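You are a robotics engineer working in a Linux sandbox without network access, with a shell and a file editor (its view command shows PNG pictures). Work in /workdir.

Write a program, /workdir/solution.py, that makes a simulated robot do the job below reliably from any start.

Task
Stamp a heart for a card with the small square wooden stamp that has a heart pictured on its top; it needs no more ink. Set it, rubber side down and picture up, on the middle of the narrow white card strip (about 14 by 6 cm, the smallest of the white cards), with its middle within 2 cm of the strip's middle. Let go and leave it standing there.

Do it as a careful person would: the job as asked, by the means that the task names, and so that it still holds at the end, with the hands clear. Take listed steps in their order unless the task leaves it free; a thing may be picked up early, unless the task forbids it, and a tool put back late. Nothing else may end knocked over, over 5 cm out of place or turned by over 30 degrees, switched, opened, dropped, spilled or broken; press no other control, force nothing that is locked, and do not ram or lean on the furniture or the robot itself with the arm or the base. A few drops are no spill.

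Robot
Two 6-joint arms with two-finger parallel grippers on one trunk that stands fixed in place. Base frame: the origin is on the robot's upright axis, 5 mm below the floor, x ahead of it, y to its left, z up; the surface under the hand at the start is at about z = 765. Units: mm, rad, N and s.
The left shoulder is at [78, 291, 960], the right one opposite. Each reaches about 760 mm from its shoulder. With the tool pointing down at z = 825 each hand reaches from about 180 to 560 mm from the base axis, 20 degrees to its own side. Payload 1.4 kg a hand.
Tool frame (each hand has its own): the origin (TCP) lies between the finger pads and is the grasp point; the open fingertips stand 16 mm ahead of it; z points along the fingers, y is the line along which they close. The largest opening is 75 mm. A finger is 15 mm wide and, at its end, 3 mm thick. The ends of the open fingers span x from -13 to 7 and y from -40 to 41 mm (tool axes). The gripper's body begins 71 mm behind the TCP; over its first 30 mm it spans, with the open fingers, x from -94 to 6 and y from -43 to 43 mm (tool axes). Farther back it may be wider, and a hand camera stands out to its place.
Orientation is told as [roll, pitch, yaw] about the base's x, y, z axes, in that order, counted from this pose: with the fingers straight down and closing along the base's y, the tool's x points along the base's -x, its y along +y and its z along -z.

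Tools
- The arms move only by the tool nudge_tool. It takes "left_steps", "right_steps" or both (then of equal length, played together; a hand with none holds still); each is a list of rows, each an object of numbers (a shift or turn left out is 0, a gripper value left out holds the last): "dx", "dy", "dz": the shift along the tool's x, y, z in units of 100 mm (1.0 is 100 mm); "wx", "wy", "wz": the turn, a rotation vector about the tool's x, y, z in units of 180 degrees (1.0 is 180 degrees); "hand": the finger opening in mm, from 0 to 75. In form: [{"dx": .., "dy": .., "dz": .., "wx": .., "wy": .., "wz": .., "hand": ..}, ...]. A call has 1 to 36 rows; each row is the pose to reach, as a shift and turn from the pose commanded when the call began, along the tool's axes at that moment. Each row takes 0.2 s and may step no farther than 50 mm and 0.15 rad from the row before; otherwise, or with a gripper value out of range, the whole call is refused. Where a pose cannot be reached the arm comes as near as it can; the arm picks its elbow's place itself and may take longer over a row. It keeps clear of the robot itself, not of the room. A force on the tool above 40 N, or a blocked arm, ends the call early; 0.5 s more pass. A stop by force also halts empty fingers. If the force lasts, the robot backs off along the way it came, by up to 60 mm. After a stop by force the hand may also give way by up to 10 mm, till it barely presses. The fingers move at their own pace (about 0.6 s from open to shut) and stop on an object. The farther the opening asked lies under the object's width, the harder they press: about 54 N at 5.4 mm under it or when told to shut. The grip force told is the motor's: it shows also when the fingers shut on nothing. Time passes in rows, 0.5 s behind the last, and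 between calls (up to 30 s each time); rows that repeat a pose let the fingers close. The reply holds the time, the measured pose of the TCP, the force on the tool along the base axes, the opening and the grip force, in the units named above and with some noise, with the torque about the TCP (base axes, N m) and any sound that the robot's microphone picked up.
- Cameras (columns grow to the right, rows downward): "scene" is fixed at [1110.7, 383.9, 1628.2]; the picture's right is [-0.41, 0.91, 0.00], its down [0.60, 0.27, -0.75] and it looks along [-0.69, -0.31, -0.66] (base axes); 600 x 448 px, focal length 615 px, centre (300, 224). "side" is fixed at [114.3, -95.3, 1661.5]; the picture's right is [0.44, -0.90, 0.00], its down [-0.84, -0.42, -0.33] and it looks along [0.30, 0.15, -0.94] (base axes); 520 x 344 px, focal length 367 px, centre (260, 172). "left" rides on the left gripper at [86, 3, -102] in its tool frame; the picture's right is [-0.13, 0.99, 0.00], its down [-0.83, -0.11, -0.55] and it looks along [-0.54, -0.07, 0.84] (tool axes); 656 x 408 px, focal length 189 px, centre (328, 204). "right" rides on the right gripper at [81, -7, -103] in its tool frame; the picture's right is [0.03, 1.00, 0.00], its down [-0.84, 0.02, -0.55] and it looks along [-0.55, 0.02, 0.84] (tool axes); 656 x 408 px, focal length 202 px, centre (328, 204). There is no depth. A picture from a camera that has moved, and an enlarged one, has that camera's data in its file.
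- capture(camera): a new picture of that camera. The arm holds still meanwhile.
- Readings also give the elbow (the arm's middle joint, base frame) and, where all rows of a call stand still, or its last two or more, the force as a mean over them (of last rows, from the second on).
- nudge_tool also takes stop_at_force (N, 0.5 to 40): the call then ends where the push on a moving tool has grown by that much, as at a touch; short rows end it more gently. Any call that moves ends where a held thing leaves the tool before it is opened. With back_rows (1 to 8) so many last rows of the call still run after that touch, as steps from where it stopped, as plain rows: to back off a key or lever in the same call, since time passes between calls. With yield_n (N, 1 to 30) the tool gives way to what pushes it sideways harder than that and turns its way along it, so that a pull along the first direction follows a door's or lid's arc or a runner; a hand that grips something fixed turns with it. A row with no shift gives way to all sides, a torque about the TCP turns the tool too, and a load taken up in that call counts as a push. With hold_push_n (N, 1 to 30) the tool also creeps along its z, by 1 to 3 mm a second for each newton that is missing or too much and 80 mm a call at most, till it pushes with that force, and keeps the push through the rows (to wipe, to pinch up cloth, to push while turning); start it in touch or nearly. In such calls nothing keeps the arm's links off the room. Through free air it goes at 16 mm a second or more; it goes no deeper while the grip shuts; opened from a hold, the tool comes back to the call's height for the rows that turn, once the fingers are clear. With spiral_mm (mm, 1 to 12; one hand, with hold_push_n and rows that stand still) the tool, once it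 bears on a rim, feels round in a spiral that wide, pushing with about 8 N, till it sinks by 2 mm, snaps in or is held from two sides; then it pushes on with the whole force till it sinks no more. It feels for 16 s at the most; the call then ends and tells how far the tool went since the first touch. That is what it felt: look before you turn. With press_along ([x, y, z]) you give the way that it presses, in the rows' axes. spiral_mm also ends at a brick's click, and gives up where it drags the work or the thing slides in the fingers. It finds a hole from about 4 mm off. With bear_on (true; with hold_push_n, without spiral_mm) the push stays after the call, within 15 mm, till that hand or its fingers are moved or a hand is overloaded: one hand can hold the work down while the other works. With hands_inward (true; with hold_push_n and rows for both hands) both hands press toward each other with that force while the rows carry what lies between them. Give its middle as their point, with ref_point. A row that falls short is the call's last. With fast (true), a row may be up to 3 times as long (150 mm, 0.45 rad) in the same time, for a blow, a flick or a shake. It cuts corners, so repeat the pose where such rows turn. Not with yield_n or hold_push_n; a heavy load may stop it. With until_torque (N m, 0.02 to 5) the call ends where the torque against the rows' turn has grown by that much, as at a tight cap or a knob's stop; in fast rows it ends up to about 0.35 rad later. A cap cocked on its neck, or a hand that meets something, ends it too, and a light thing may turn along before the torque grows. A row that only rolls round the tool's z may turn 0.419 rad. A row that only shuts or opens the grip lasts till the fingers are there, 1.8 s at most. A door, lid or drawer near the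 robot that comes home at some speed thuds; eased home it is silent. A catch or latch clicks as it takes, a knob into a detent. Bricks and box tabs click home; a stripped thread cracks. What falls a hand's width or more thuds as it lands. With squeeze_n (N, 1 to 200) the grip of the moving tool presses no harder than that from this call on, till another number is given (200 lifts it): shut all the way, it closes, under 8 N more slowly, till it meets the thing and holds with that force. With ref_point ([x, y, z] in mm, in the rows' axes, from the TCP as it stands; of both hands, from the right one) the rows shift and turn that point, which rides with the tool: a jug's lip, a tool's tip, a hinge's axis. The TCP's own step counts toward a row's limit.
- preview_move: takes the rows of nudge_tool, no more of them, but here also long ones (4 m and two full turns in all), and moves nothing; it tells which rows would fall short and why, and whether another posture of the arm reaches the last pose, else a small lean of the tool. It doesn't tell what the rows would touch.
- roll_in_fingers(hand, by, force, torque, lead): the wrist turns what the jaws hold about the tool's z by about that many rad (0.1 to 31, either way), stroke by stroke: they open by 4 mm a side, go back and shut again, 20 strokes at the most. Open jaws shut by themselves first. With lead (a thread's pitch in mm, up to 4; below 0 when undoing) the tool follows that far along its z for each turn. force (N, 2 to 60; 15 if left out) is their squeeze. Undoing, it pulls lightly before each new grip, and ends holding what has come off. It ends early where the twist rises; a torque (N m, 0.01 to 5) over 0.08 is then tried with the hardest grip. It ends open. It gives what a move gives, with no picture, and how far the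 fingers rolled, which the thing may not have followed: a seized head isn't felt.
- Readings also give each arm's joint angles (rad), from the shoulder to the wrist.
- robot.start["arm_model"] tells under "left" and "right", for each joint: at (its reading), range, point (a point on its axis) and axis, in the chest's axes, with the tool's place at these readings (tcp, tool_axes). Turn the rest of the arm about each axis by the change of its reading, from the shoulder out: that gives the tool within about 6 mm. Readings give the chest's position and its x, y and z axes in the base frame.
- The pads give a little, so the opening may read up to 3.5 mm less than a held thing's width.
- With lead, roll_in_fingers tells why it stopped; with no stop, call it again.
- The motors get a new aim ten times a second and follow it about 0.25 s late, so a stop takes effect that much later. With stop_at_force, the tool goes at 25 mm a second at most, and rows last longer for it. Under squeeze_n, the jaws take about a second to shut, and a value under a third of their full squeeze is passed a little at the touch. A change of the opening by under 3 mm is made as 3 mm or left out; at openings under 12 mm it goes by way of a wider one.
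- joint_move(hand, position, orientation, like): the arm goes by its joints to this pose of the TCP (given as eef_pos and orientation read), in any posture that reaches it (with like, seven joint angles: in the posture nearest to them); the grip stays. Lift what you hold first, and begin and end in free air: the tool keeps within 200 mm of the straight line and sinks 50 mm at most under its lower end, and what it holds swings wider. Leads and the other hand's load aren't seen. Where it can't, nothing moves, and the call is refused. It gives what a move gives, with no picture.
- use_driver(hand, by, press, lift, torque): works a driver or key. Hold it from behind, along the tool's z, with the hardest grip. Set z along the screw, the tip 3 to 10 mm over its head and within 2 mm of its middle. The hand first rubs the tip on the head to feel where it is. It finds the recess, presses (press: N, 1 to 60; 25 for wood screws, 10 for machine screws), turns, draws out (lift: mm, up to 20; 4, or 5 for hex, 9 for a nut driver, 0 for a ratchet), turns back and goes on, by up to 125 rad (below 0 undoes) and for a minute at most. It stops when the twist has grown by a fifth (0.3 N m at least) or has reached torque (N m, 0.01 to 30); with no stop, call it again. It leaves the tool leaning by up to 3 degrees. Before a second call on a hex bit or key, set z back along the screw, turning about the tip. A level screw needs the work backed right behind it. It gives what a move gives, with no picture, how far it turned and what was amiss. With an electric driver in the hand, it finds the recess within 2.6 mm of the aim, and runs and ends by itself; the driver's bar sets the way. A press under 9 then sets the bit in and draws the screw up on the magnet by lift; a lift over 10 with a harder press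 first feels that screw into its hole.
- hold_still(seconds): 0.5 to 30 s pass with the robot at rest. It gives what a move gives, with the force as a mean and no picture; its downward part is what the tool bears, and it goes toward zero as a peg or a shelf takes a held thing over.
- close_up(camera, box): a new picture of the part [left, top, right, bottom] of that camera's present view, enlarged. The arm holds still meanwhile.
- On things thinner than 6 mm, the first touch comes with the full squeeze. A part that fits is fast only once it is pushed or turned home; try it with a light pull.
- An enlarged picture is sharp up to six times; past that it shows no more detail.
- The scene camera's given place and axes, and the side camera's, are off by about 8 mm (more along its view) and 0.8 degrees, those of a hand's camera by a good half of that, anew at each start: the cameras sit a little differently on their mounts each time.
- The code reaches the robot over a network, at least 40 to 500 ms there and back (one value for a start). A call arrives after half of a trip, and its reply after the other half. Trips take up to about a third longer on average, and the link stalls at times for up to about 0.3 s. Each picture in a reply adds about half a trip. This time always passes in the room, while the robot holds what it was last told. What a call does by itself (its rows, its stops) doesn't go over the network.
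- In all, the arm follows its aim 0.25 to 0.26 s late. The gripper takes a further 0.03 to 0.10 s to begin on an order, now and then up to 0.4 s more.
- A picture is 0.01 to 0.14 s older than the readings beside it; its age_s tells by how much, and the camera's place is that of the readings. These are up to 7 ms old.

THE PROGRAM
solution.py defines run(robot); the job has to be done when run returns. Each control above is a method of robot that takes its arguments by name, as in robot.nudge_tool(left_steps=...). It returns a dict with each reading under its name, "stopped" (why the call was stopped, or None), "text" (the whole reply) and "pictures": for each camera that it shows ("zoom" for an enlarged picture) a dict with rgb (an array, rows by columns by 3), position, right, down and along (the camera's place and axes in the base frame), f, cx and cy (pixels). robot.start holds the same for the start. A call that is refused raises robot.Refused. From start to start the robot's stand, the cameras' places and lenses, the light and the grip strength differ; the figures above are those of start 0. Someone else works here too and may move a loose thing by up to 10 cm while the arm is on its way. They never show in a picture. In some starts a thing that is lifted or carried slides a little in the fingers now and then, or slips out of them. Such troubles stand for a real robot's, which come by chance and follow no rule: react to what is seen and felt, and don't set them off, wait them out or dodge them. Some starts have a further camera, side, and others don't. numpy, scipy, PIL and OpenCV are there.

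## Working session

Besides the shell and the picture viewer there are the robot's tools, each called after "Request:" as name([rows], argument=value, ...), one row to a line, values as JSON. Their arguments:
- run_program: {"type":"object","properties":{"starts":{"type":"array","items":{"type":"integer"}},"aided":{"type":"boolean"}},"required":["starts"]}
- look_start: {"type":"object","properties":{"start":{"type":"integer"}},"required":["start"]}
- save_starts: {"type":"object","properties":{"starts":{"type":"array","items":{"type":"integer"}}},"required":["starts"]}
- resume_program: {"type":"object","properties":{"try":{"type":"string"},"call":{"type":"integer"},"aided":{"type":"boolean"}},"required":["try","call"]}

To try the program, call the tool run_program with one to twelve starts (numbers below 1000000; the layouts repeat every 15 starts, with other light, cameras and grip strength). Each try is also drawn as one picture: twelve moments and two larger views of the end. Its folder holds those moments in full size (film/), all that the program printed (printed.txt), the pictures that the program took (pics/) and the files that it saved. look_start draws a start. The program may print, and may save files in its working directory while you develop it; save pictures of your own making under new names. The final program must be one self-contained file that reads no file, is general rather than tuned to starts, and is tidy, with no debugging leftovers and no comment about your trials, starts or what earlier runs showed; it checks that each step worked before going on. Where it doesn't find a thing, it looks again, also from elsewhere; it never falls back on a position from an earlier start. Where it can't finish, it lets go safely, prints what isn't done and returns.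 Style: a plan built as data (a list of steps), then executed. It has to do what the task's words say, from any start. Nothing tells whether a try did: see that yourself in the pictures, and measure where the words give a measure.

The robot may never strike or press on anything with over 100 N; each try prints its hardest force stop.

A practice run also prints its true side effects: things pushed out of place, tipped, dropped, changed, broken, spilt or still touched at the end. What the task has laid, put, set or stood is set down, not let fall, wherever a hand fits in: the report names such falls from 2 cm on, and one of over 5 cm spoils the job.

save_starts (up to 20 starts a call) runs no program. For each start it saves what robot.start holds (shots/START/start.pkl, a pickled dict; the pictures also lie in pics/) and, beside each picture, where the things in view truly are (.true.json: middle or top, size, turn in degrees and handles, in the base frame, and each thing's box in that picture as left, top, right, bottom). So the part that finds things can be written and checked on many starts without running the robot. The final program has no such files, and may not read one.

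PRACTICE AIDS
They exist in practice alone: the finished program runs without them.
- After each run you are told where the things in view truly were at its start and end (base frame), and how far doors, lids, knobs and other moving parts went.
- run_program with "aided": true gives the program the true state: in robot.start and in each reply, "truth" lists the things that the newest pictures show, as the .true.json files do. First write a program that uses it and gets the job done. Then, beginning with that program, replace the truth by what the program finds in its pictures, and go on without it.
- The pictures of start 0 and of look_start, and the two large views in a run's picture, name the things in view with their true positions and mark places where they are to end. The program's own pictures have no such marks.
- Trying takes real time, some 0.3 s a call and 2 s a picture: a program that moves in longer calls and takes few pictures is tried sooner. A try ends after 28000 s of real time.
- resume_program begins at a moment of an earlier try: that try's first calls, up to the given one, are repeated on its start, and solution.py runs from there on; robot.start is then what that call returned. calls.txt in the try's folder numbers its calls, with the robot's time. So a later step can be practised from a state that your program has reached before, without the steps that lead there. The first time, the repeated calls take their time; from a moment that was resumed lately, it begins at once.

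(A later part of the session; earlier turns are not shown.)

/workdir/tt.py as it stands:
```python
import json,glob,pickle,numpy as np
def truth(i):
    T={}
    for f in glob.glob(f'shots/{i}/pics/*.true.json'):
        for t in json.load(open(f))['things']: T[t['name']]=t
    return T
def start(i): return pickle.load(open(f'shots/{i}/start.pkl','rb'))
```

View /workdir/m_scene0.png

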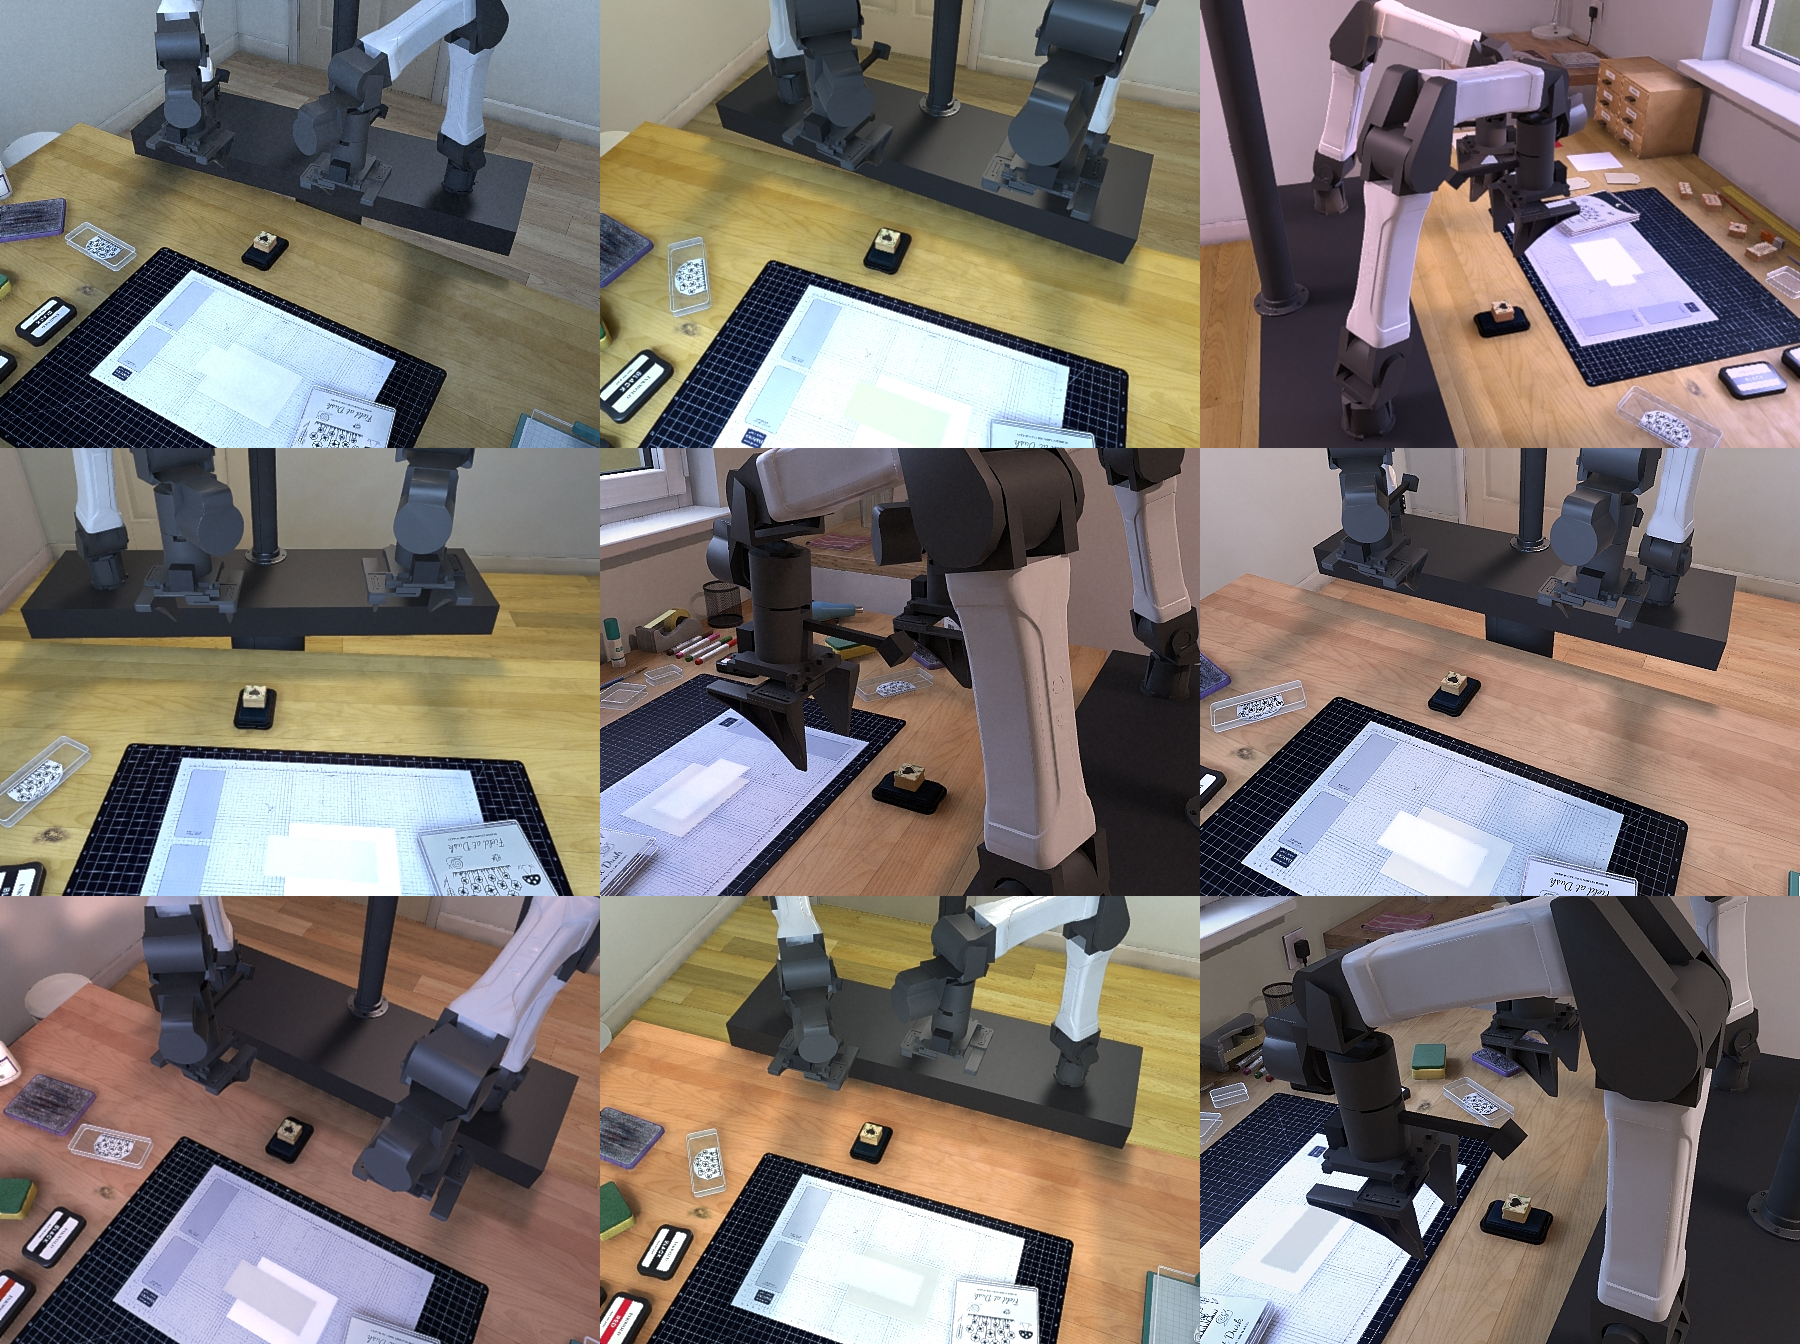

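View /workdir/m_left0.png

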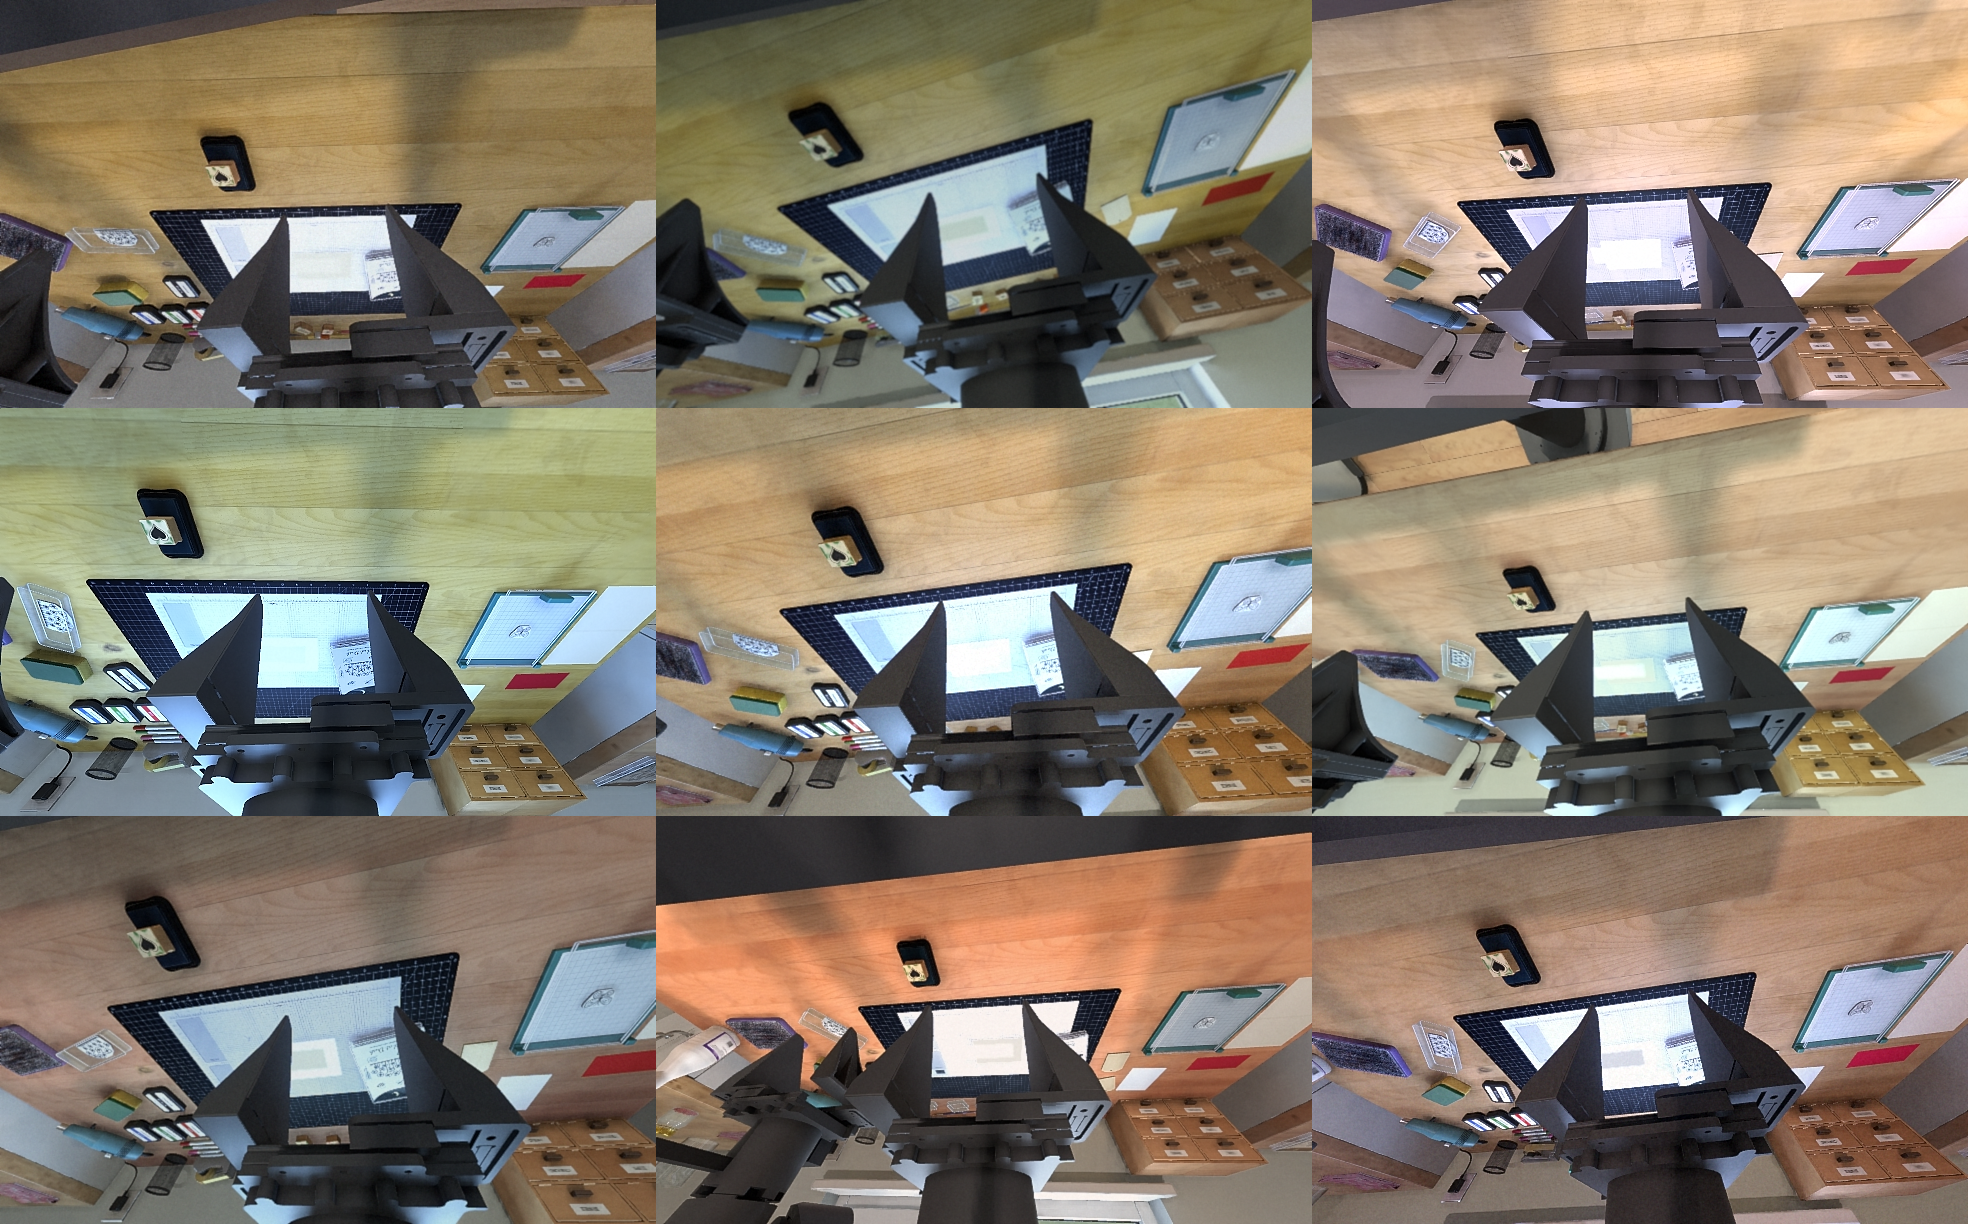

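```bash
cd /workdir; cat > kin.py <<'E'
import numpy as np
from scipy.spatial.transform import Rotation as Rot
from scipy.optimize import least_squares
DOWN=np.diag([-1.,1,-1])
def rpy2R(o): return Rot.from_euler('xyz',o).as_matrix()@DOWN
def toolR(yaw,tilt): return Rot.from_euler('yz',[-tilt,yaw]).as_matrix()@DOWN
def fk(m,q):
    R=np.eye(3);t=np.zeros(3);pts=[]
    for a,p,ax,qi in zip(m['at'],m['point'],m['axis'],q):
        p=np.array(p);ax=np.array(ax)
        pts.append(R@p+t)
        if not ax.any(): continue
        Ri=Rot.from_rotvec(ax/np.linalg.norm(ax)*(qi-a)).as_matrix()
        t=R@(p-Ri@p)+t;R=R@Ri
    return R@np.array(m['tcp'])+t+[0,0,960], R@np.array(m['tool_axes']).T, np.array(pts)+[0,0,960]
def ik(m,p,R,q0=None):
    idx=[0,1,3,4,5,6]
    lo=np.array(m['range'])[idx,0];hi=np.array(m['range'])[idx,1]
    q=np.array(m['at'] if q0 is None else q0)
    def f(x):
        q[idx]=x;pp,RR,_=fk(m,q)
        return np.r_[pp-p,200*Rot.from_matrix(RR@R.T).as_rotvec()]
    r=least_squares(f,np.clip(q[idx],lo+1e-3,hi-1e-3),bounds=(lo,hi),max_nfev=60)
    q[idx]=r.x
    return q,np.linalg.norm(r.fun)
E
python3 -c "
from tt import *;from kin import *
np.set_printoptions(precision=2,suppress=True)
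for i in range(20):
    s=start(i)
    for h in ['left','right']:
        R=rpy2R(s[h+'_orientation']);c=s['pictures'][h]
        print(i,h[0],(R.T@(c['position']-s[h+'_eef_pos'])).round(),R.T@c['along'],s[h+'_orientation'],end=' | ')
    print()
m=start(0)['arm_model']['left']
for p in [(617,4,775),(640,129,778),(550,146,793),(636,86,794),(316,-21,803)]:
  for tilt in [20,30,35,40,45]:
    yaw=np.arctan2(p[1]-300,p[0]-60) if p[0]>400 else 0
    q,e=ik(m,np.array(p),toolR(yaw,np.radians(tilt)));print(p,tilt,q,round(e,1))
# max reach by yaw offset & tilt
for tilt in [-70,-60,-45,-30,0,30,35,40,45,50]:
  out=[]
  for dy in [0,20,60,90,105,120,135]:
    best=0
    q=None
    for r in range(400,760,10):
        q,e=ik(m,np.array([60+r,300,780]),toolR(np.radians(dy),np.radians(tilt)),q)
        if e<1: best=r
    out.append(best)
  print(tilt,out)
"
```

```text
0 l [  86.    2. -102.] [-0.54 -0.07  0.84] [0.009, 0.002, -0.002] | 0 r [  82.   -7. -101.] [-0.55  0.02  0.84] [0.005, 0.002, 0.0] | 
1 l [  82.    2. -102.] [-0.64 -0.03  0.77] [0.005, 0.0, 0.001] | 1 r [  81.   -5. -102.] [-0.57  0.01  0.82] [0.009, 0.004, 0.006] | 
2 l [  85.    6. -105.] [-0.61 -0.07  0.79] [-0.009, 0.002, -0.002] | 2 r [  81.   -7. -103.] [-0.64 -0.    0.77] [0.005, 0.002, 0.001] | 
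3 l [  75.   10. -102.] [-0.58 -0.    0.81] [0.005, -0.007, 0.0] | 3 r [  85.   -9. -102.] [-0.61  0.1   0.78] [0.007, 0.003, 0.005] | 
4 l [  80.    2. -103.] [-0.58 -0.07  0.81] [-0.003, 0.004, 0.0] | 4 r [  84.   -6. -103.] [-0.59  0.06  0.81] [0.004, -0.005, 0.002] | 
5 l [  77.    7. -103.] [-0.56 -0.06  0.83] [0.007, 0.01, -0.001] | 5 r [  80.  -12. -105.] [-0.63  0.09  0.77] [0.0, -0.012, 0.002] | 
6 l [  78.    1. -102.] [-0.54 -0.1   0.83] [0.007, 0.002, 0.002] | 6 r [  82.   -5. -106.] [-0.64  0.03  0.77] [0.007, 0.003, 0.004] | 
7 l [  84.    7. -107.] [-0.62 -0.04  0.79] [-0.005, 0.005, -0.005] | 7 r [  82.   -2. -104.] [-0.64  0.1   0.77] [-0.002, -0.007, 0.002] | 
8 l [  79.    3. -105.] [-0.61 -0.06  0.79] [-0.01, -0.009, 0.002] | 8 r [  81.  -14. -103.] [-0.66  0.04  0.75] [0.0, -0.005, 0.002] | 
9 l [  78.    6. -103.] [-0.63 -0.11  0.77] [0.007, -0.004, 0.0] | 9 r [  84.  -12. -100.] [-0.63  0.02  0.77] [0.005, 0.0, 0.0] | 
10 l [  85.    6. -107.] [-0.57 -0.05  0.82] [0.003, -0.003, 0.002] | 10 r [  80.   -2. -104.] [-0.6   0.11  0.79] [-0.01, -0.009, -0.002] | 
11 l [  86.    3. -106.] [-0.62 -0.08  0.78] [0.005, -0.006, 0.0] | 11 r [  87.   -4. -106.] [-0.59  0.03  0.81] [0.009, 0.004, 0.002] | 
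12 l [  78.    1. -103.] [-0.68 -0.01  0.73] [0.0, -0.007, -0.003] | 12 r [  79.   -8. -102.] [-0.64  0.07  0.76] [0.005, 0.002, 0.002] | 
13 l [  89.    4. -106.] [-0.54 -0.06  0.84] [-0.007, 0.004, -0.002] | 13 r [  83.  -11. -101.] [-0.64  0.01  0.77] [0.007, 0.002, 0.003] | 
14 l [  81.   10. -104.] [-0.63 -0.05  0.77] [-0.009, 0.002, -0.005] | 14 r [  88.   -5. -105.] [-0.64  0.03  0.77] [0.009, 0.001, 0.004] | 
15 l [  88.    2. -107.] [-0.65 -0.12  0.75] [0.012, 0.011, -0.002] | 15 r [  84.   -8. -106.] [-0.55  0.03  0.84] [0.005, 0.002, 0.006] | 
16 l [  85.    5. -104.] [-0.6  0.   0.8] [-0.007, 0.0, 0.002] | 16 r [  89.   -4. -106.] [-0.66  0.08  0.75] [0.0, -0.006, 0.003] | 
17 l [  80.    2. -104.] [-0.55 -0.09  0.83] [0.004, -0.007, -0.002] | 17 r [  77.  -15. -104.] [-0.59  0.    0.81] [0.005, 0.002, 0.0] | 
18 l [  87.    3. -105.] [-0.59 -0.    0.81] [0.003, -0.007, 0.0] | 18 r [  80.  -10. -101.] [-0.58  0.09  0.81] [0.003, 0.005, 0.003] | 
19 l [  85.    7. -103.] [-0.63 -0.12  0.76] [-0.005, 0.003, 0.002] | 19 r [  81.   -9. -104.] [-0.67 -0.    0.74] [0.011, 0.0, 0.003] | 
(617, 4, 775) 20 [0.49 1.48 0.   0.24 0.93 1.57 0.  ] 36.0
(617, 4, 775) 30 [ 0.49  1.49  0.    0.24  0.85  1.57 -0.  ] 9.3
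(617, 4, 775) 35 [ 0.49  1.35  0.    0.54  0.64  1.57 -0.  ] 0.0
(617, 4, 775) 40 [ 0.49  1.21  0.    0.87  0.37  1.57 -0.  ] 0.0
(617, 4, 775) 45 [ 0.49  1.13  0.    1.07  0.15  1.57 -0.  ] 0.0
(640, 129, 778) 20 [ 0.29  1.47  0.    0.24  1.01  1.57 -0.  ] 19.6
(640, 129, 778) 30 [ 0.29  1.27  0.    0.66  0.69  1.57 -0.  ] 0.0
(640, 129, 778) 35 [ 0.29  1.14  0.    0.94  0.44  1.57 -0.  ] 0.0
(640, 129, 778) 40 [ 0.29  1.07  0.    1.14  0.24  1.57 -0.  ] 0.0
(640, 129, 778) 45 [ 0.29  1.01  0.    1.29  0.05  1.57 -0.  ] 0.0
(550, 146, 793) 20 [ 0.3   0.94  0.    1.19  0.66  1.57 -0.  ] 0.0
(550, 146, 793) 30 [ 0.3   0.8   0.    1.51  0.31  1.57 -0.  ] 0.0
(550, 146, 793) 35 [ 0.3   0.75  0.    1.64  0.14  1.57 -0.  ] 0.0
(550, 146, 793) 40 [ 0.3   0.72  0.    1.75 -0.02  1.57 -0.  ] 0.0
(550, 146, 793) 45 [ 0.3   0.69  0.    1.86 -0.19  1.57 -0.  ] 0.0
(636, 86, 794) 20 [0.36 1.44 0.   0.24 1.01 1.57 0.  ] 27.0
(636, 86, 794) 30 [ 0.36  1.45  0.    0.24  0.93  1.57 -0.  ] 0.1
(636, 86, 794) 35 [ 0.36  1.18  0.    0.8   0.54  1.57 -0.  ] 0.0
(636, 86, 794) 40 [ 0.36  1.09  0.    1.04  0.32  1.57 -0.  ] 0.0
(636, 86, 794) 45 [ 0.36  1.02  0.    1.21  0.13  1.57 -0.  ] 0.0
(316, -21, 803) 20 [0.93 0.6  0.   1.75 0.57 1.85 0.9 ] 0.0
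(316, -21, 803) 30 [0.99 0.54 0.   1.89 0.4  2.   0.92] 0.0
(316, -21, 803) 35 [1.02 0.52 0.   1.95 0.32 2.08 0.93] 0.0
(316, -21, 803) 40 [1.05 0.51 0.   2.01 0.23 2.16 0.93] 0.0
(316, -21, 803) 45 [1.08 0.5  0.   2.06 0.14 2.25 0.93] 0.0
-70 [0, 0, 0, 400, 530, 500, 0]
-60 [0, 0, 0, 450, 540, 620, 0]
-45 [0, 0, 0, 490, 550, 610, 0]
-30 [0, 0, 430, 510, 550, 600, 0]
0 [490, 490, 510, 530, 540, 550, 0]
30 [610, 610, 570, 520, 500, 0, 0]
35 [630, 630, 580, 520, 490, 0, 0]
40 [650, 650, 590, 520, 0, 0, 0]
45 [670, 660, 600, 510, 0, 0, 0]
50 [690, 680, 600, 500, 0, 0, 0]
```

```bash
cd /workdir; cat > solution.py <<'E'
import numpy as np, pickle
from scipy.spatial.transform import Rotation as Rot
np.set_printoptions(precision=1,suppress=True)
DOWN=np.diag([-1.,1,-1])
def rpy2R(o): return Rot.from_euler('xyz',o).as_matrix()@DOWN
def toolR(yaw,tilt): return Rot.from_euler('yz',[-tilt,yaw]).as_matrix()@DOWN
def proj(c,P):
    d=np.asarray(P,float)-c['position']
    z=d@c['along']
    return np.stack([c['cx']+c['f']*(d@c['right'])/z,c['cy']+c['f']*(d@c['down'])/z],-1)
def run(robot):
    S={'r':robot.start}; log=[]; T={}
    def upd(r,tag):
        if 'left_eef_pos' in r: S['r']=r
        tr=r.get('truth') or []
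        if isinstance(tr,dict): tr=tr.get('things',[])
        for t in tr: T[t['name']]=t
        log.append((tag,r)); return r
    upd(robot.start,'start')
    def pose(h='left'): return np.array(S['r'][h+'_eef_pos']),rpy2R(S['r'][h+'_orientation'])
    def move(p,R,hand=None,step=35,h='left',**kw):
        p0,R0=pose(h); d=R0.T@(np.array(p)-p0); w=Rot.from_matrix(R0.T@R).as_rotvec()
        n=int(max(1,np.ceil(np.linalg.norm(d)/step),np.ceil(np.linalg.norm(w)/.12)))
        rows=[]
        for k in range(1,n+1):
            row=dict(zip(['dx','dy','dz','wx','wy','wz'],map(float,np.r_[d/100,w/np.pi]*k/n)))
            if hand is not None: row['hand']=hand
            rows.append(row)
        r=upd(robot.nudge_tool(**{h+'_steps':rows},**kw),'move')
        p1,R1=pose(h)
        print('t',r['t'],'to',np.array(p),'err',p1-p,np.degrees(Rot.from_matrix(R1@R.T).as_rotvec()),'F',r[h+'_wrist_force'],'gap',r[h+'_finger_gap'],r['stopped'],list(r['pictures']))
        return r
    def cap(c,tag): return upd(robot.capture(camera=c),tag)
    def zoom(c,P,rad,tag):
        r=cap(c,tag); pic=r['pictures'][c]
        uv=proj(pic,np.array(P)+np.array([[a,b,0] for a in(-rad,rad) for b in(-rad,rad)]))
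        H,W=pic['rgb'].shape[:2]
        lo=np.clip(uv.min(0),0,[W-20,H-20]);hi=np.clip(uv.max(0),lo+20,[W,H])
        r=upd(robot.close_up(camera=c,box=[int(v) for v in (*lo,*hi)]),tag+'_zoom')
        print(tag,lo,hi,{k:(v['rgb'].shape,v['f'],v['cx'],v['cy'],v['along'].round(3).tolist()) for k,v in r['pictures'].items()})
    st=np.array(T['wooden heart stamp']['centre']); sp=np.array(T['white card strip']['centre'])
    yaw=np.arctan2(sp[1]-300,sp[0]-60); u=np.array([np.cos(yaw),np.sin(yaw),0]); Z=np.array([0,0,1.])
    zoom('scene',sp,100,'scene0')
    print(log[-1][1]['text'])
    move(sp-90*u+150*Z,toolR(yaw,.45)); print(S['r']['text'])
    zoom('left',sp,90,'look1')
    tilt=np.radians(38)
    move(sp+80*Z,toolR(yaw,tilt))
    zoom('left',sp,90,'look2')
    sy=np.radians(T['wooden heart stamp']['yaw']+90)
    R=toolR(sy,tilt)
    move(st+100*Z,R); zoom('left',st,40,'stamp1')
    st=np.array(T['wooden heart stamp']['centre'])
    move(st+45*Z,R); move(st+45*Z,R); zoom('left',st,40,'stamp2')
    st=np.array(T['wooden heart stamp']['centre'])
    move(st+12*Z,R,step=10); zoom('left',st,40,'stamp3')
    zoom('scene',st-[50,0,0],110,'scene1')
    move(pose()[0],pose()[1],hand=0,squeeze_n=30)
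    move(st+50*Z,R,step=10); zoom('left',st+40*Z,40,'held')
    R=toolR(yaw,tilt)
    move(sp+60*Z,R); move(sp+60*Z,R); zoom('left',sp,90,'over')
    for z in [40,34,31,28,25,22,19,16]:
        move(sp+z*Z,R,step=5)
    zoom('left',sp,40,'down'); zoom('scene',sp-50*u,120,'scene2');zoom('right',sp-50*u,120,'right2')
    move(pose()[0],pose()[1],hand=75)
    move(sp+80*Z,R,step=15); zoom('left',sp,90,'end')
    pickle.dump(log,open('log.pkl','wb'))
E
```

```text
(no output)
```

Request:
run_program(starts=[0], aided=true)

```text
start 0: the program ran to its end; ended at 31 s after 46 calls; force stops 0; side effects: none; picture: runs/002_start0/film.png
truly, at the start (base frame, mm): wooden heart stamp middle [316.0, -21.0, 794.0], turned -96.0 degrees; white card strip middle [599.0, 63.0, 770.0], its own corners [[580.0, 136.0, 770.0], [561.0, -2.0, 770.0], [618.0, -10.0, 770.0], [637.0, 128.0, 771.0]], 100% lying open; black ink pad middle [316.0, -21.0, 774.0], turned -96.0 degrees; long acrylic block middle [441.0, -330.0, 776.0], turned -101.0 degrees; poppy field cling stamp middle [440.0, -330.0, 767.0], turned 79.0 degrees; grid paper middle [583.0, 67.0, 768.0], its own corners [[469.0, 298.0, 768.0], [420.0, -131.0, 768.0], [697.0, -163.0, 768.0], [747.0, 266.0, 768.0]], 100% lying open; folded white card base middle [604.0, 89.0, 769.0], its own corners [[562.0, 165.0, 770.0], [545.0, 26.0, 770.0], [545.0, 26.0, 768.0], [561.0, 165.0, 768.0]], 52% lying open; black cutting mat middle [645.0, 56.0, 766.0], turned -97.0 degrees; black ink pad lid middle [635.0, -304.0, 771.0], turned -98.0 degrees; poppy stamp case lid middle [669.0, 261.0, 782.0], turned to -0.0 degrees (shut 0.0, open 184.0); poppy stamp case middle [668.0, 264.0, 775.0], turned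 -86.0 degrees; stamp scrub pad middle [432.0, -523.0, 772.0], turned -54.0 degrees
truly, at the end (base frame, mm): wooden heart stamp middle [316.0, -21.0, 794.0], turned -96.0 degrees; white card strip middle [599.0, 63.0, 770.0], its own corners [[580.0, 136.0, 770.0], [561.0, -2.0, 770.0], [618.0, -10.0, 770.0], [637.0, 128.0, 771.0]], 100% lying open; grid paper middle [583.0, 67.0, 768.0], its own corners [[469.0, 298.0, 768.0], [420.0, -131.0, 768.0], [697.0, -163.0, 768.0], [747.0, 266.0, 768.0]], 100% lying open; folded white card base middle [604.0, 89.0, 769.0], its own corners [[562.0, 165.0, 770.0], [545.0, 26.0, 770.0], [545.0, 26.0, 768.0], [561.0, 165.0, 768.0]], 52% lying open; black cutting mat middle [645.0, 56.0, 766.0], turned -97.0 degrees; dragonfly cling stamp middle [610.0, 215.0, 772.0], turned -86.0 degrees; poppy stamp case lid middle [669.0, 261.0, 782.0], turned to -0.0 degrees (shut 0.0, open 184.0); black ink pad middle [316.0, -21.0, 774.0], turned -96.0 degrees; poppy stamp case middle [668.0, 264.0, 775.0], turned -86.0 degrees; long acrylic block middle [441.0, -330.0, 776.0], turned -101.0 degrees; poppy field cling stamp middle [440.0, -330.0, 767.0], turned 79.0 degrees; wooden fern stamp middle [933.0, -33.0, 776.0], turned -55.0 degrees; wooden star stamp middle [958.0, 51.0, 776.0], turned -113.0 degrees; black ink pad lid middle [635.0, -304.0, 771.0], turned -98.0 degrees; square acrylic block middle [909.0, -129.0, 773.0], turned -83.0 degrees; plywood gift tag middle [724.0, 426.0, 767.0], turned -3.0 degrees
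truly, parts that move: poppy stamp case lid turns from 0 (shut) to 184 (open) degrees: -0 at the start, -0 to -0 on the way, -0 at the end
.1] F [0.1, 2.0, 1.5] gap 75.1 None []
stamp2 [261.7  76.7] [389.4 166.3] {'zoom': ((408, 656, 3), 857.4, 341.6, 580.3, [0.933, -0.173, -0.315])}
t 10.0 to [316. -21. 806.] err [ 3.  -0.8 63.1] [-1.  -0.5 -0. ] F [0.9, 0.6, 1.4] gap 75.1 None []
stamp3 [261.7  76.7] [389.5 166.3] {'zoom': ((408, 656, 3), 857.4, 341.6, 580.3, [0.933, -0.173, -0.315])}
scene1 [212.2 186.6] [355.7 282.1] {'zoom': ((448, 600, 3), 2582.2, 369.2, 182.0, [-0.689, -0.305, -0.658])}
t 14.6 to [319.  -21.8 869.1] err [-0.2  0.6 -2.2] [ 0.5  0.1 -0. ] F [-0.5, 1.5, 1.2] gap 0.0 None []
t 15.4 to [316. -21. 844.] err [ 2.8 -0.2 22.9] [-0.5 -0.5 -0. ] F [0.0, 1.6, 0.4] gap 0.0 None []
held [257.5 138. ] [401.6 204.9] {'zoom': ((408, 656, 3), 861.6, 323.4, 356.6, [0.934, -0.17, -0.316])}
t 18.1 to [599.  63. 830.] err [-1.4  1.7  2.4] [ 0.2 -0.5  0.7] F [-11.7, 4.4, 0.7] gap 0.0 None []
t 19.1 to [599.  63. 830.] err [-0.6 -1.1  0.8] [-0.1  0.1 -0.2] F [2.8, -0.6, 1.2] gap 0.0 None []
over [138.2   0. ] [531.2 204.6] {'zoom': ((408, 656, 3), 315.7, 317.2, 340.5, [0.834, -0.446, -0.325])}
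t 21.0 to [599.  63. 810.] err [ 1.8 -0.6  4.6] [-0.2 -0.2 -0.1] F [0.5, -1.5, 2.1] gap 0.0 None []
t 22.2 to [599.  63. 804.] err [ 0.5 -0.3  0. ] [-0.  -0.1 -0. ] F [1.1, 0.0, 1.7] gap 0.0 None []
t 23.0 to [599.  63. 801.] err [-1.   1.  -1.2] [ 0.1  0.2 -0. ] F [-5.1, 2.5, 2.7] gap 0.0 None []
t 23.8 to [599.  63. 798.] err [-2.   0.8 -1.9] [ 0.2  0.5 -0. ] F [-3.3, 1.3, 1.3] gap 0.0 None []
t 24.6 to [599.  63. 795.] err [ 0.1  0.1 -0.1] [ 0.   0.1 -0.1] F [-3.9, 1.8, 1.8] gap 0.0 None []
t 25.4 to [599.  63. 792.] err [ 0.1 -0.2 -0.9] [ 0.1  0.2 -0.2] F [-3.1, 1.0, 1.6] gap 0.0 None []
t 26.2 to [599.  63. 789.] err [ 3.4 -1.2  2.5] [-0.1 -0.8  0.1] F [-0.2, -0.3, 1.6] gap 0.0 None []
t 27.2 to [599.  63. 786.] err [-0.7  0.6 -0.4] [ 0.1 -0.2  0. ] F [0.7, -0.7, 1.4] gap 0.0 None []
down [255.4 165.9] [404.  224.2] {'zoom': ((408, 656, 3), 838.3, 323.6, 246.1, [0.837, -0.442, -0.323])}
scene2 [171.6 291.4] [361.9 448. ] {'zoom': ((448, 600, 3), 1756.1, 397.0, -191.2, [-0.689, -0.305, -0.658])}
right2 [369.3 216. ] [516.9 295.2] {'zoom': ((408, 656, 3), 899.7, -183.0, -23.6, [0.544, 0.022, -0.839])}
t 29.3 to [598.3  63.6 785.6] err [ 0.   0.2 -0.3] [0. 0. 0.] F [-0.5, 0.1, 0.1] gap 75.1 None []
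t 30.9 to [599.  63. 850.] err [ -4.    3.1 -19.8] [0.8 1.6 0.1] F [-7.2, 3.6, -2.4] gap 75.1 None []
end [144.8   0. ] [488.4 208.3] {'zoom': ((408, 656, 3), 360.7, 350.9, 389.0, [0.827, -0.438, -0.351])}
```

```bash
cd /workdir; ls runs/002_start0 runs/002_start0/pics | tr '\n' ' '; head -70 runs/002_start0/printed.txt | cut -c1-260; python3 -c "
import pickle
L=pickle.load(open('runs/002_start0/log.pkl','rb'))
for t,r in L:
    if t=='move' and 9<r['t']<11: print(r['text'], list(r))
"
```

```text
runs/002_start0: calls.txt film film.png log.pkl pics printed.txt solution.py  runs/002_start0/pics: 000_left.json 000_left.png 000_right.json 000_right.png 000_scene.json 000_scene.png 000_side.json 000_side.png 001_scene.json 001_scene.png 002_zoom.json 002_zoom.png 004_left.json 004_left.png 005_zoom.json 005_zoom.png 007_left.json 007_left.png 008_zoom.json 008_zoom.png 011_left.json 011_left.png 012_zoom.json 012_zoom.png 015_left.json 015_left.png 016_zoom.json 016_zoom.png 018_left.json 018_left.png 019_zoom.json 019_zoom.png 020_scene.json 020_scene.png 021_zoom.json 021_zoom.png 025_left.json 025_left.png 026_zoom.json 026_zoom.png 029_left.json 029_left.png 030_zoom.json 030_zoom.png 041_left.json 041_left.png 042_zoom.json 042_zoom.png 043_scene.json 043_scene.png 044_zoom.json 044_zoom.png 045_right.json 045_right.png 046_zoom.json 046_zoom.png 049_left.json 049_left.png 050_zoom.json 050_zoom.png scene0 [162.7 315.9] [326.9 448. ] {'zoom': ((448, 600, 3), 2073.0, 488.6, -306.5, [-0.689, -0.305, -0.658])}
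3.37 times; it has an f, cx and cy of its own
t 2.4 to [516.6  99.2 920. ] err [-2.7 -0.1  2.2] [ 0.1 -0.   0.3] F [2.4, -2.0, 0.7] gap 75.1 None []
t: 2.4
left_eef_pos: [513.9, 99.1, 922.2]
left_orientation: [0.002, -0.45, -0.41]
left_wrist_force: [2.4, -2.0, 0.7]
left_ft_torque: [0.04, 0.1, 0.09]
left_finger_gap: 75.1
left_gripper_force: 0.0
left_joint angles: [0.417, 0.648, 0.0, 1.213, 0.829, 1.576, 0.007]
left_elbow: [224.1, 227.0, 1169.8]
right_eef_pos: [299.8, -146.1, 962.9]
right_orientation: [0.005, 0.002, 0.0]
right_wrist_force: [-1.2, -0.7, 0.3]
right_ft_torque: [0.0, -0.01, 0.02]
right_finger_gap: 75.1
right_gripper_force: 0.0
right_joint angles: [0.494, 0.192, 0.0, 1.682, 1.265, 1.566, 0.496]
right_elbow: [122.1, -266.9, 1219.1]
left joints allow a turn about the tool's z of: [2.094, -2.094]
chest position: [-0.0, -0.1, 960.2]
chest axes: [[1.0, 0.0, 0.0], [0.0, 1.0, 0.0], [0.0, 0.0, 1.0]]
look1 [246.1  68.1] [407.  202.9] {'zoom': ((408, 656, 3), 575.9, 332.6, 414.1, [0.756, -0.403, -0.516])}
t 4.1 to [599.  63. 850.] err [-2.2 -0.3  0.2] [ 0.   0.6 -0.3] F [-8.7, 4.1, -0.2] gap 75.1 None []
look2 [150.4   0. ] [483.8 193.4] {'zoom': ((408, 656, 3), 372.6, 350.7, 401.9, [0.831, -0.446, -0.333])}
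t 6.8 to [316. -21. 894.] err [ 5.4 -0.5 -8.3] [-0.1 -0.1 -0.4] F [2.6, -4.3, -0.7] gap 75.1 None []
stamp1 [259.1  52.3] [381.7 152.5] {'zoom': ((408, 656, 3), 771.6, 360.6, 620.2, [0.93, -0.174, -0.323])}
t 8.1 to [316. -21. 839.] err [ 3.  -0.8 30.2] [-1.  -0.5 -0. ] F [-0.6, 5.6, 0.9] gap 75.1 None []
t 8.9 to [316. -21. 839.] err [ 3.  -0.7 30.1] [-0.9 -0.5  0.1] F [0.1, 2.0, 1.5] gap 75.1 None []
stamp2 [261.7  76.7] [389.4 166.3] {'zoom': ((408, 656, 3), 857.4, 341.6, 580.3, [0.933, -0.173, -0.315])}
t 10.0 to [316. -21. 806.] err [ 3.  -0.8 63.1] [-1.  -0.5 -0. ] F [0.9, 0.6, 1.4] gap 75.1 None []
stamp3 [261.7  76.7] [389.5 166.3] {'zoom': ((408, 656, 3), 857.4, 341.6, 580.3, [0.933, -0.173, -0.315])}
scene1 [212.2 186.6] [355.7 282.1] {'zoom': ((448, 600, 3), 2582.2, 369.2, 182.0, [-0.689, -0.305, -0.658])}
t 14.6 to [319.  -21.8 869.1] err [-0.2  0.6 -2.2] [ 0.5  0.1 -0. ] F [-0.5, 1.5, 1.2] gap 0.0 None []
t 15.4 to [316. -21. 844.] err [ 2.8 -0.2 22.9] [-0.5 -0.5 -0. ] F [0.0, 1.6, 0.4] gap 0.0 None []
held [257.5 138. ] [401.6 204.9] {'zoom': ((408, 656, 3), 861.6, 323.4, 356.6, [0.934, -0.17, -0.316])}
t 18.1 to [599.  63. 830.] err [-1.4  1.7  2.4] [ 0.2 -0.5  0.7] F [-11.7, 4.4, 0.7] gap 0.0 None []
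t 19.1 to [599.  63. 830.] err [-0.6 -1.1  0.8] [-0.1  0.1 -0.2] F [2.8, -0.6, 1.2] gap 0.0 None []
over [138.2   0. ] [531.2 204.6] {'zoom': ((408, 656, 3), 315.7, 317.2, 340.5, [0.834, -0.446, -0.325])}
t 21.0 to [599.  63. 810.] err [ 1.8 -0.6  4.6] [-0.2 -0.2 -0.1] F [0.5, -1.5, 2.1] gap 0.0 None []
t 22.2 to [599.  63. 804.] err [ 0.5 -0.3  0. ] [-0.  -0.1 -0. ] F [1.1, 0.0, 1.7] gap 0.0 None []
t 23.0 to [599.  63. 801.] err [-1.   1.  -1.2] [ 0.1  0.2 -0. ] F [-5.1, 2.5, 2.7] gap 0.0 None []
t 23.8 to [599.  63. 798.] err [-2.   0.8 -1.9] [ 0.2  0.5 -0. ] F [-3.3, 1.3, 1.3] gap 0.0 None []
t 24.6 to [599.  63. 795.] err [ 0.1  0.1 -0.1] [ 0.   0.1 -0.1] F [-3.9, 1.8, 1.8] gap 0.0 None []
t 25.4 to [599.  63. 792.] err [ 0.1 -0.2 -0.9] [ 0.1  0.2 -0.2] F [-3.1, 1.0, 1.6] gap 0.0 None []
t 26.2 to [599.  63. 789.] err [ 3.4 -1.2  2.5] [-0.1 -0.8  0.1] F [-0.2, -0.3, 1.6] gap 0.0 None []
t 27.2 to [599.  63. 786.] err [-0.7  0.6 -0.4] [ 0.1 -0.2  0. ] F [0.7, -0.7, 1.4] gap 0.0 None []
down [255.4 165.9] [404.  224.2] {'zoom': ((408, 656, 3), 838.3, 323.6, 246.1, [0.837, -0.442, -0.323])}
scene2 [171.6 291.4] [361.9 448. ] {'zoom': ((448, 600, 3), 1756.1, 397.0, -191.2, [-0.689, -0.305, -0.658])}
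right2 [369.3 216. ] [516.9 295.2] {'zoom': ((408, 656, 3), 899.7, -183.0, -23.6, [0.544, 0.022, -0.839])}
t 29.3 to [598.3  63.6 785.6] err [ 0.   0.2 -0.3] [0. 0. 0.] F [-0.5, 0.1, 0.1] gap 75.1 None []
t 30.9 to [599.  63. 850.] err [ -4.    3.1 -19.8] [0.8 1.6 0.1] F [-7.2, 3.6, -2.4] gap 75.1 None []
end [144.8   0. ] [488.4 208.3] {'zoom': ((408, 656, 3), 360.7, 350.9, 389.0, [0.827, -0.438, -0.351])}
t: 10.0
left_eef_pos: [319.0, -21.8, 869.1]
left_orientation: [-0.021, -0.674, -0.092]
left_wrist_force: [0.9, 0.6, 1.4]
left_ft_torque: [0.0, 0.05, -0.09]
left_finger_gap: 75.1
left_gripper_force: 0.0
left_joint angles: [1.023, 0.342, 0.0, 1.946, 0.393, 2.08, 0.801]
left_elbow: [116.9, 207.1, 1209.1]
left hand out of reach, approached as far as the arm can: row 1 (row 1: the arm would meet the other arm; short by 8.0 mm and 0.0 rad)
right_eef_pos: [299.6, -146.2, 962.9]
right_orientation: [0.005, 0.002, 0.0]
right_wrist_force: [-0.1, -0.3, -0.3]
right_ft_torque: [-0.01, -0.01, 0.01]
right_finger_gap: 75.1
right_gripper_force: 0.1
right_joint angles: [0.494, 0.192, 0.0, 1.682, 1.267, 1.566, 0.496]
right_elbow: [122.0, -266.0, 1219.0]
left joints allow a turn about the tool's z of: [0.0, -1.222]
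chest position: [-0.0, -0.1, 960.2]
chest axes: [[1.0, 0.0, 0.0], [0.0, 1.0, 0.0], [0.0, 0.0, 1.0]] ['stopped', 'text', 't', 'left_eef_pos', 'left_orientation', 'left_wrist_force', 'left_ft_torque', 'left_finger_gap', 'left_gripper_force', 'left_joint angles', 'left_elbow', 'left hand out of reach, approached as far as the arm can', 'right_eef_pos', 'right_orientation', 'right_wrist_force', 'right_ft_torque', 'right_finger_gap', 'right_gripper_force', 'right_joint angles', 'right_elbow', "left joints allow a turn about the tool's z of", 'chest position', 'chest axes', 'truth', 'pictures']
```

View /workdir/runs/002_start0/film.png

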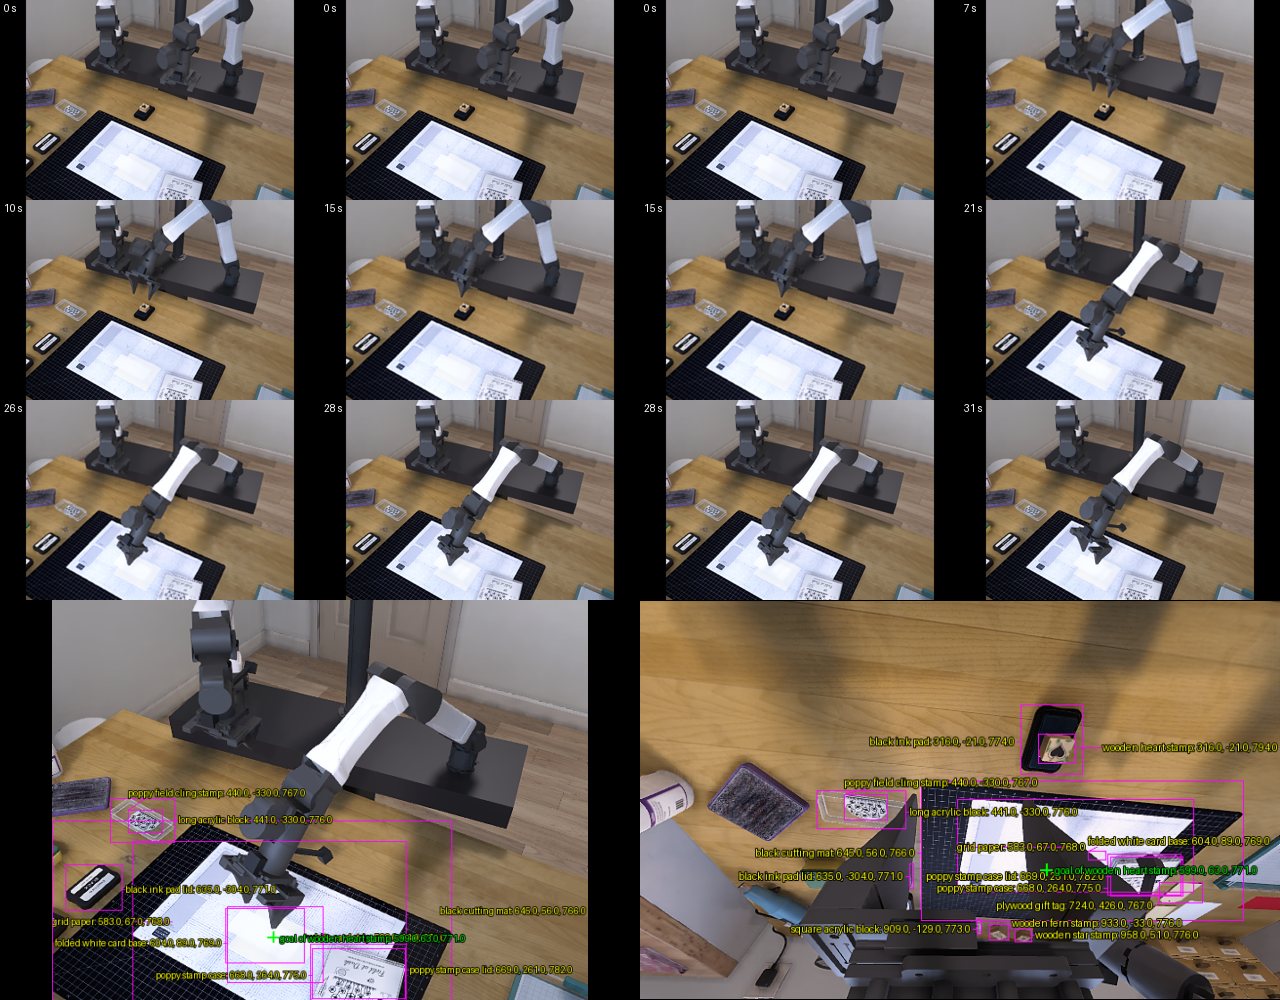

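```bash
cd /workdir; cat > mont.py <<'E'
import sys
from PIL import Image, ImageDraw
def mont(ims,out,cols=3,w=492,labels=None):
    ims=[Image.open(i) if isinstance(i,str) else Image.fromarray(i) for i in ims]
    ims=[i.convert('RGB').resize((w,int(i.size[1]*w/i.size[0])),Image.LANCZOS) for i in ims]
    h=max(i.size[1] for i in ims)
    M=Image.new('RGB',(w*cols,h*((len(ims)+cols-1)//cols)))
    D=ImageDraw.Draw(M)
    for j,im in enumerate(ims):
        M.paste(im,(j%cols*w,j//cols*h))
        if labels: D.text((j%cols*w+3,j//cols*h+2),str(labels[j]),fill=(255,0,0))
    M.save(out)
if __name__=='__main__': mont(sys.argv[3:],'m.png',int(sys.argv[1]),int(sys.argv[2]))
E
cd runs/002_start0/pics; python3 ../../../mont.py 3 520 004_left.png 005_zoom.png 008_zoom.png 011_left.png 016_zoom.png 029_left.png 002_zoom.png 044_zoom.png 041_left.png; mv m.png /workdir
```

```text
(no output)
```

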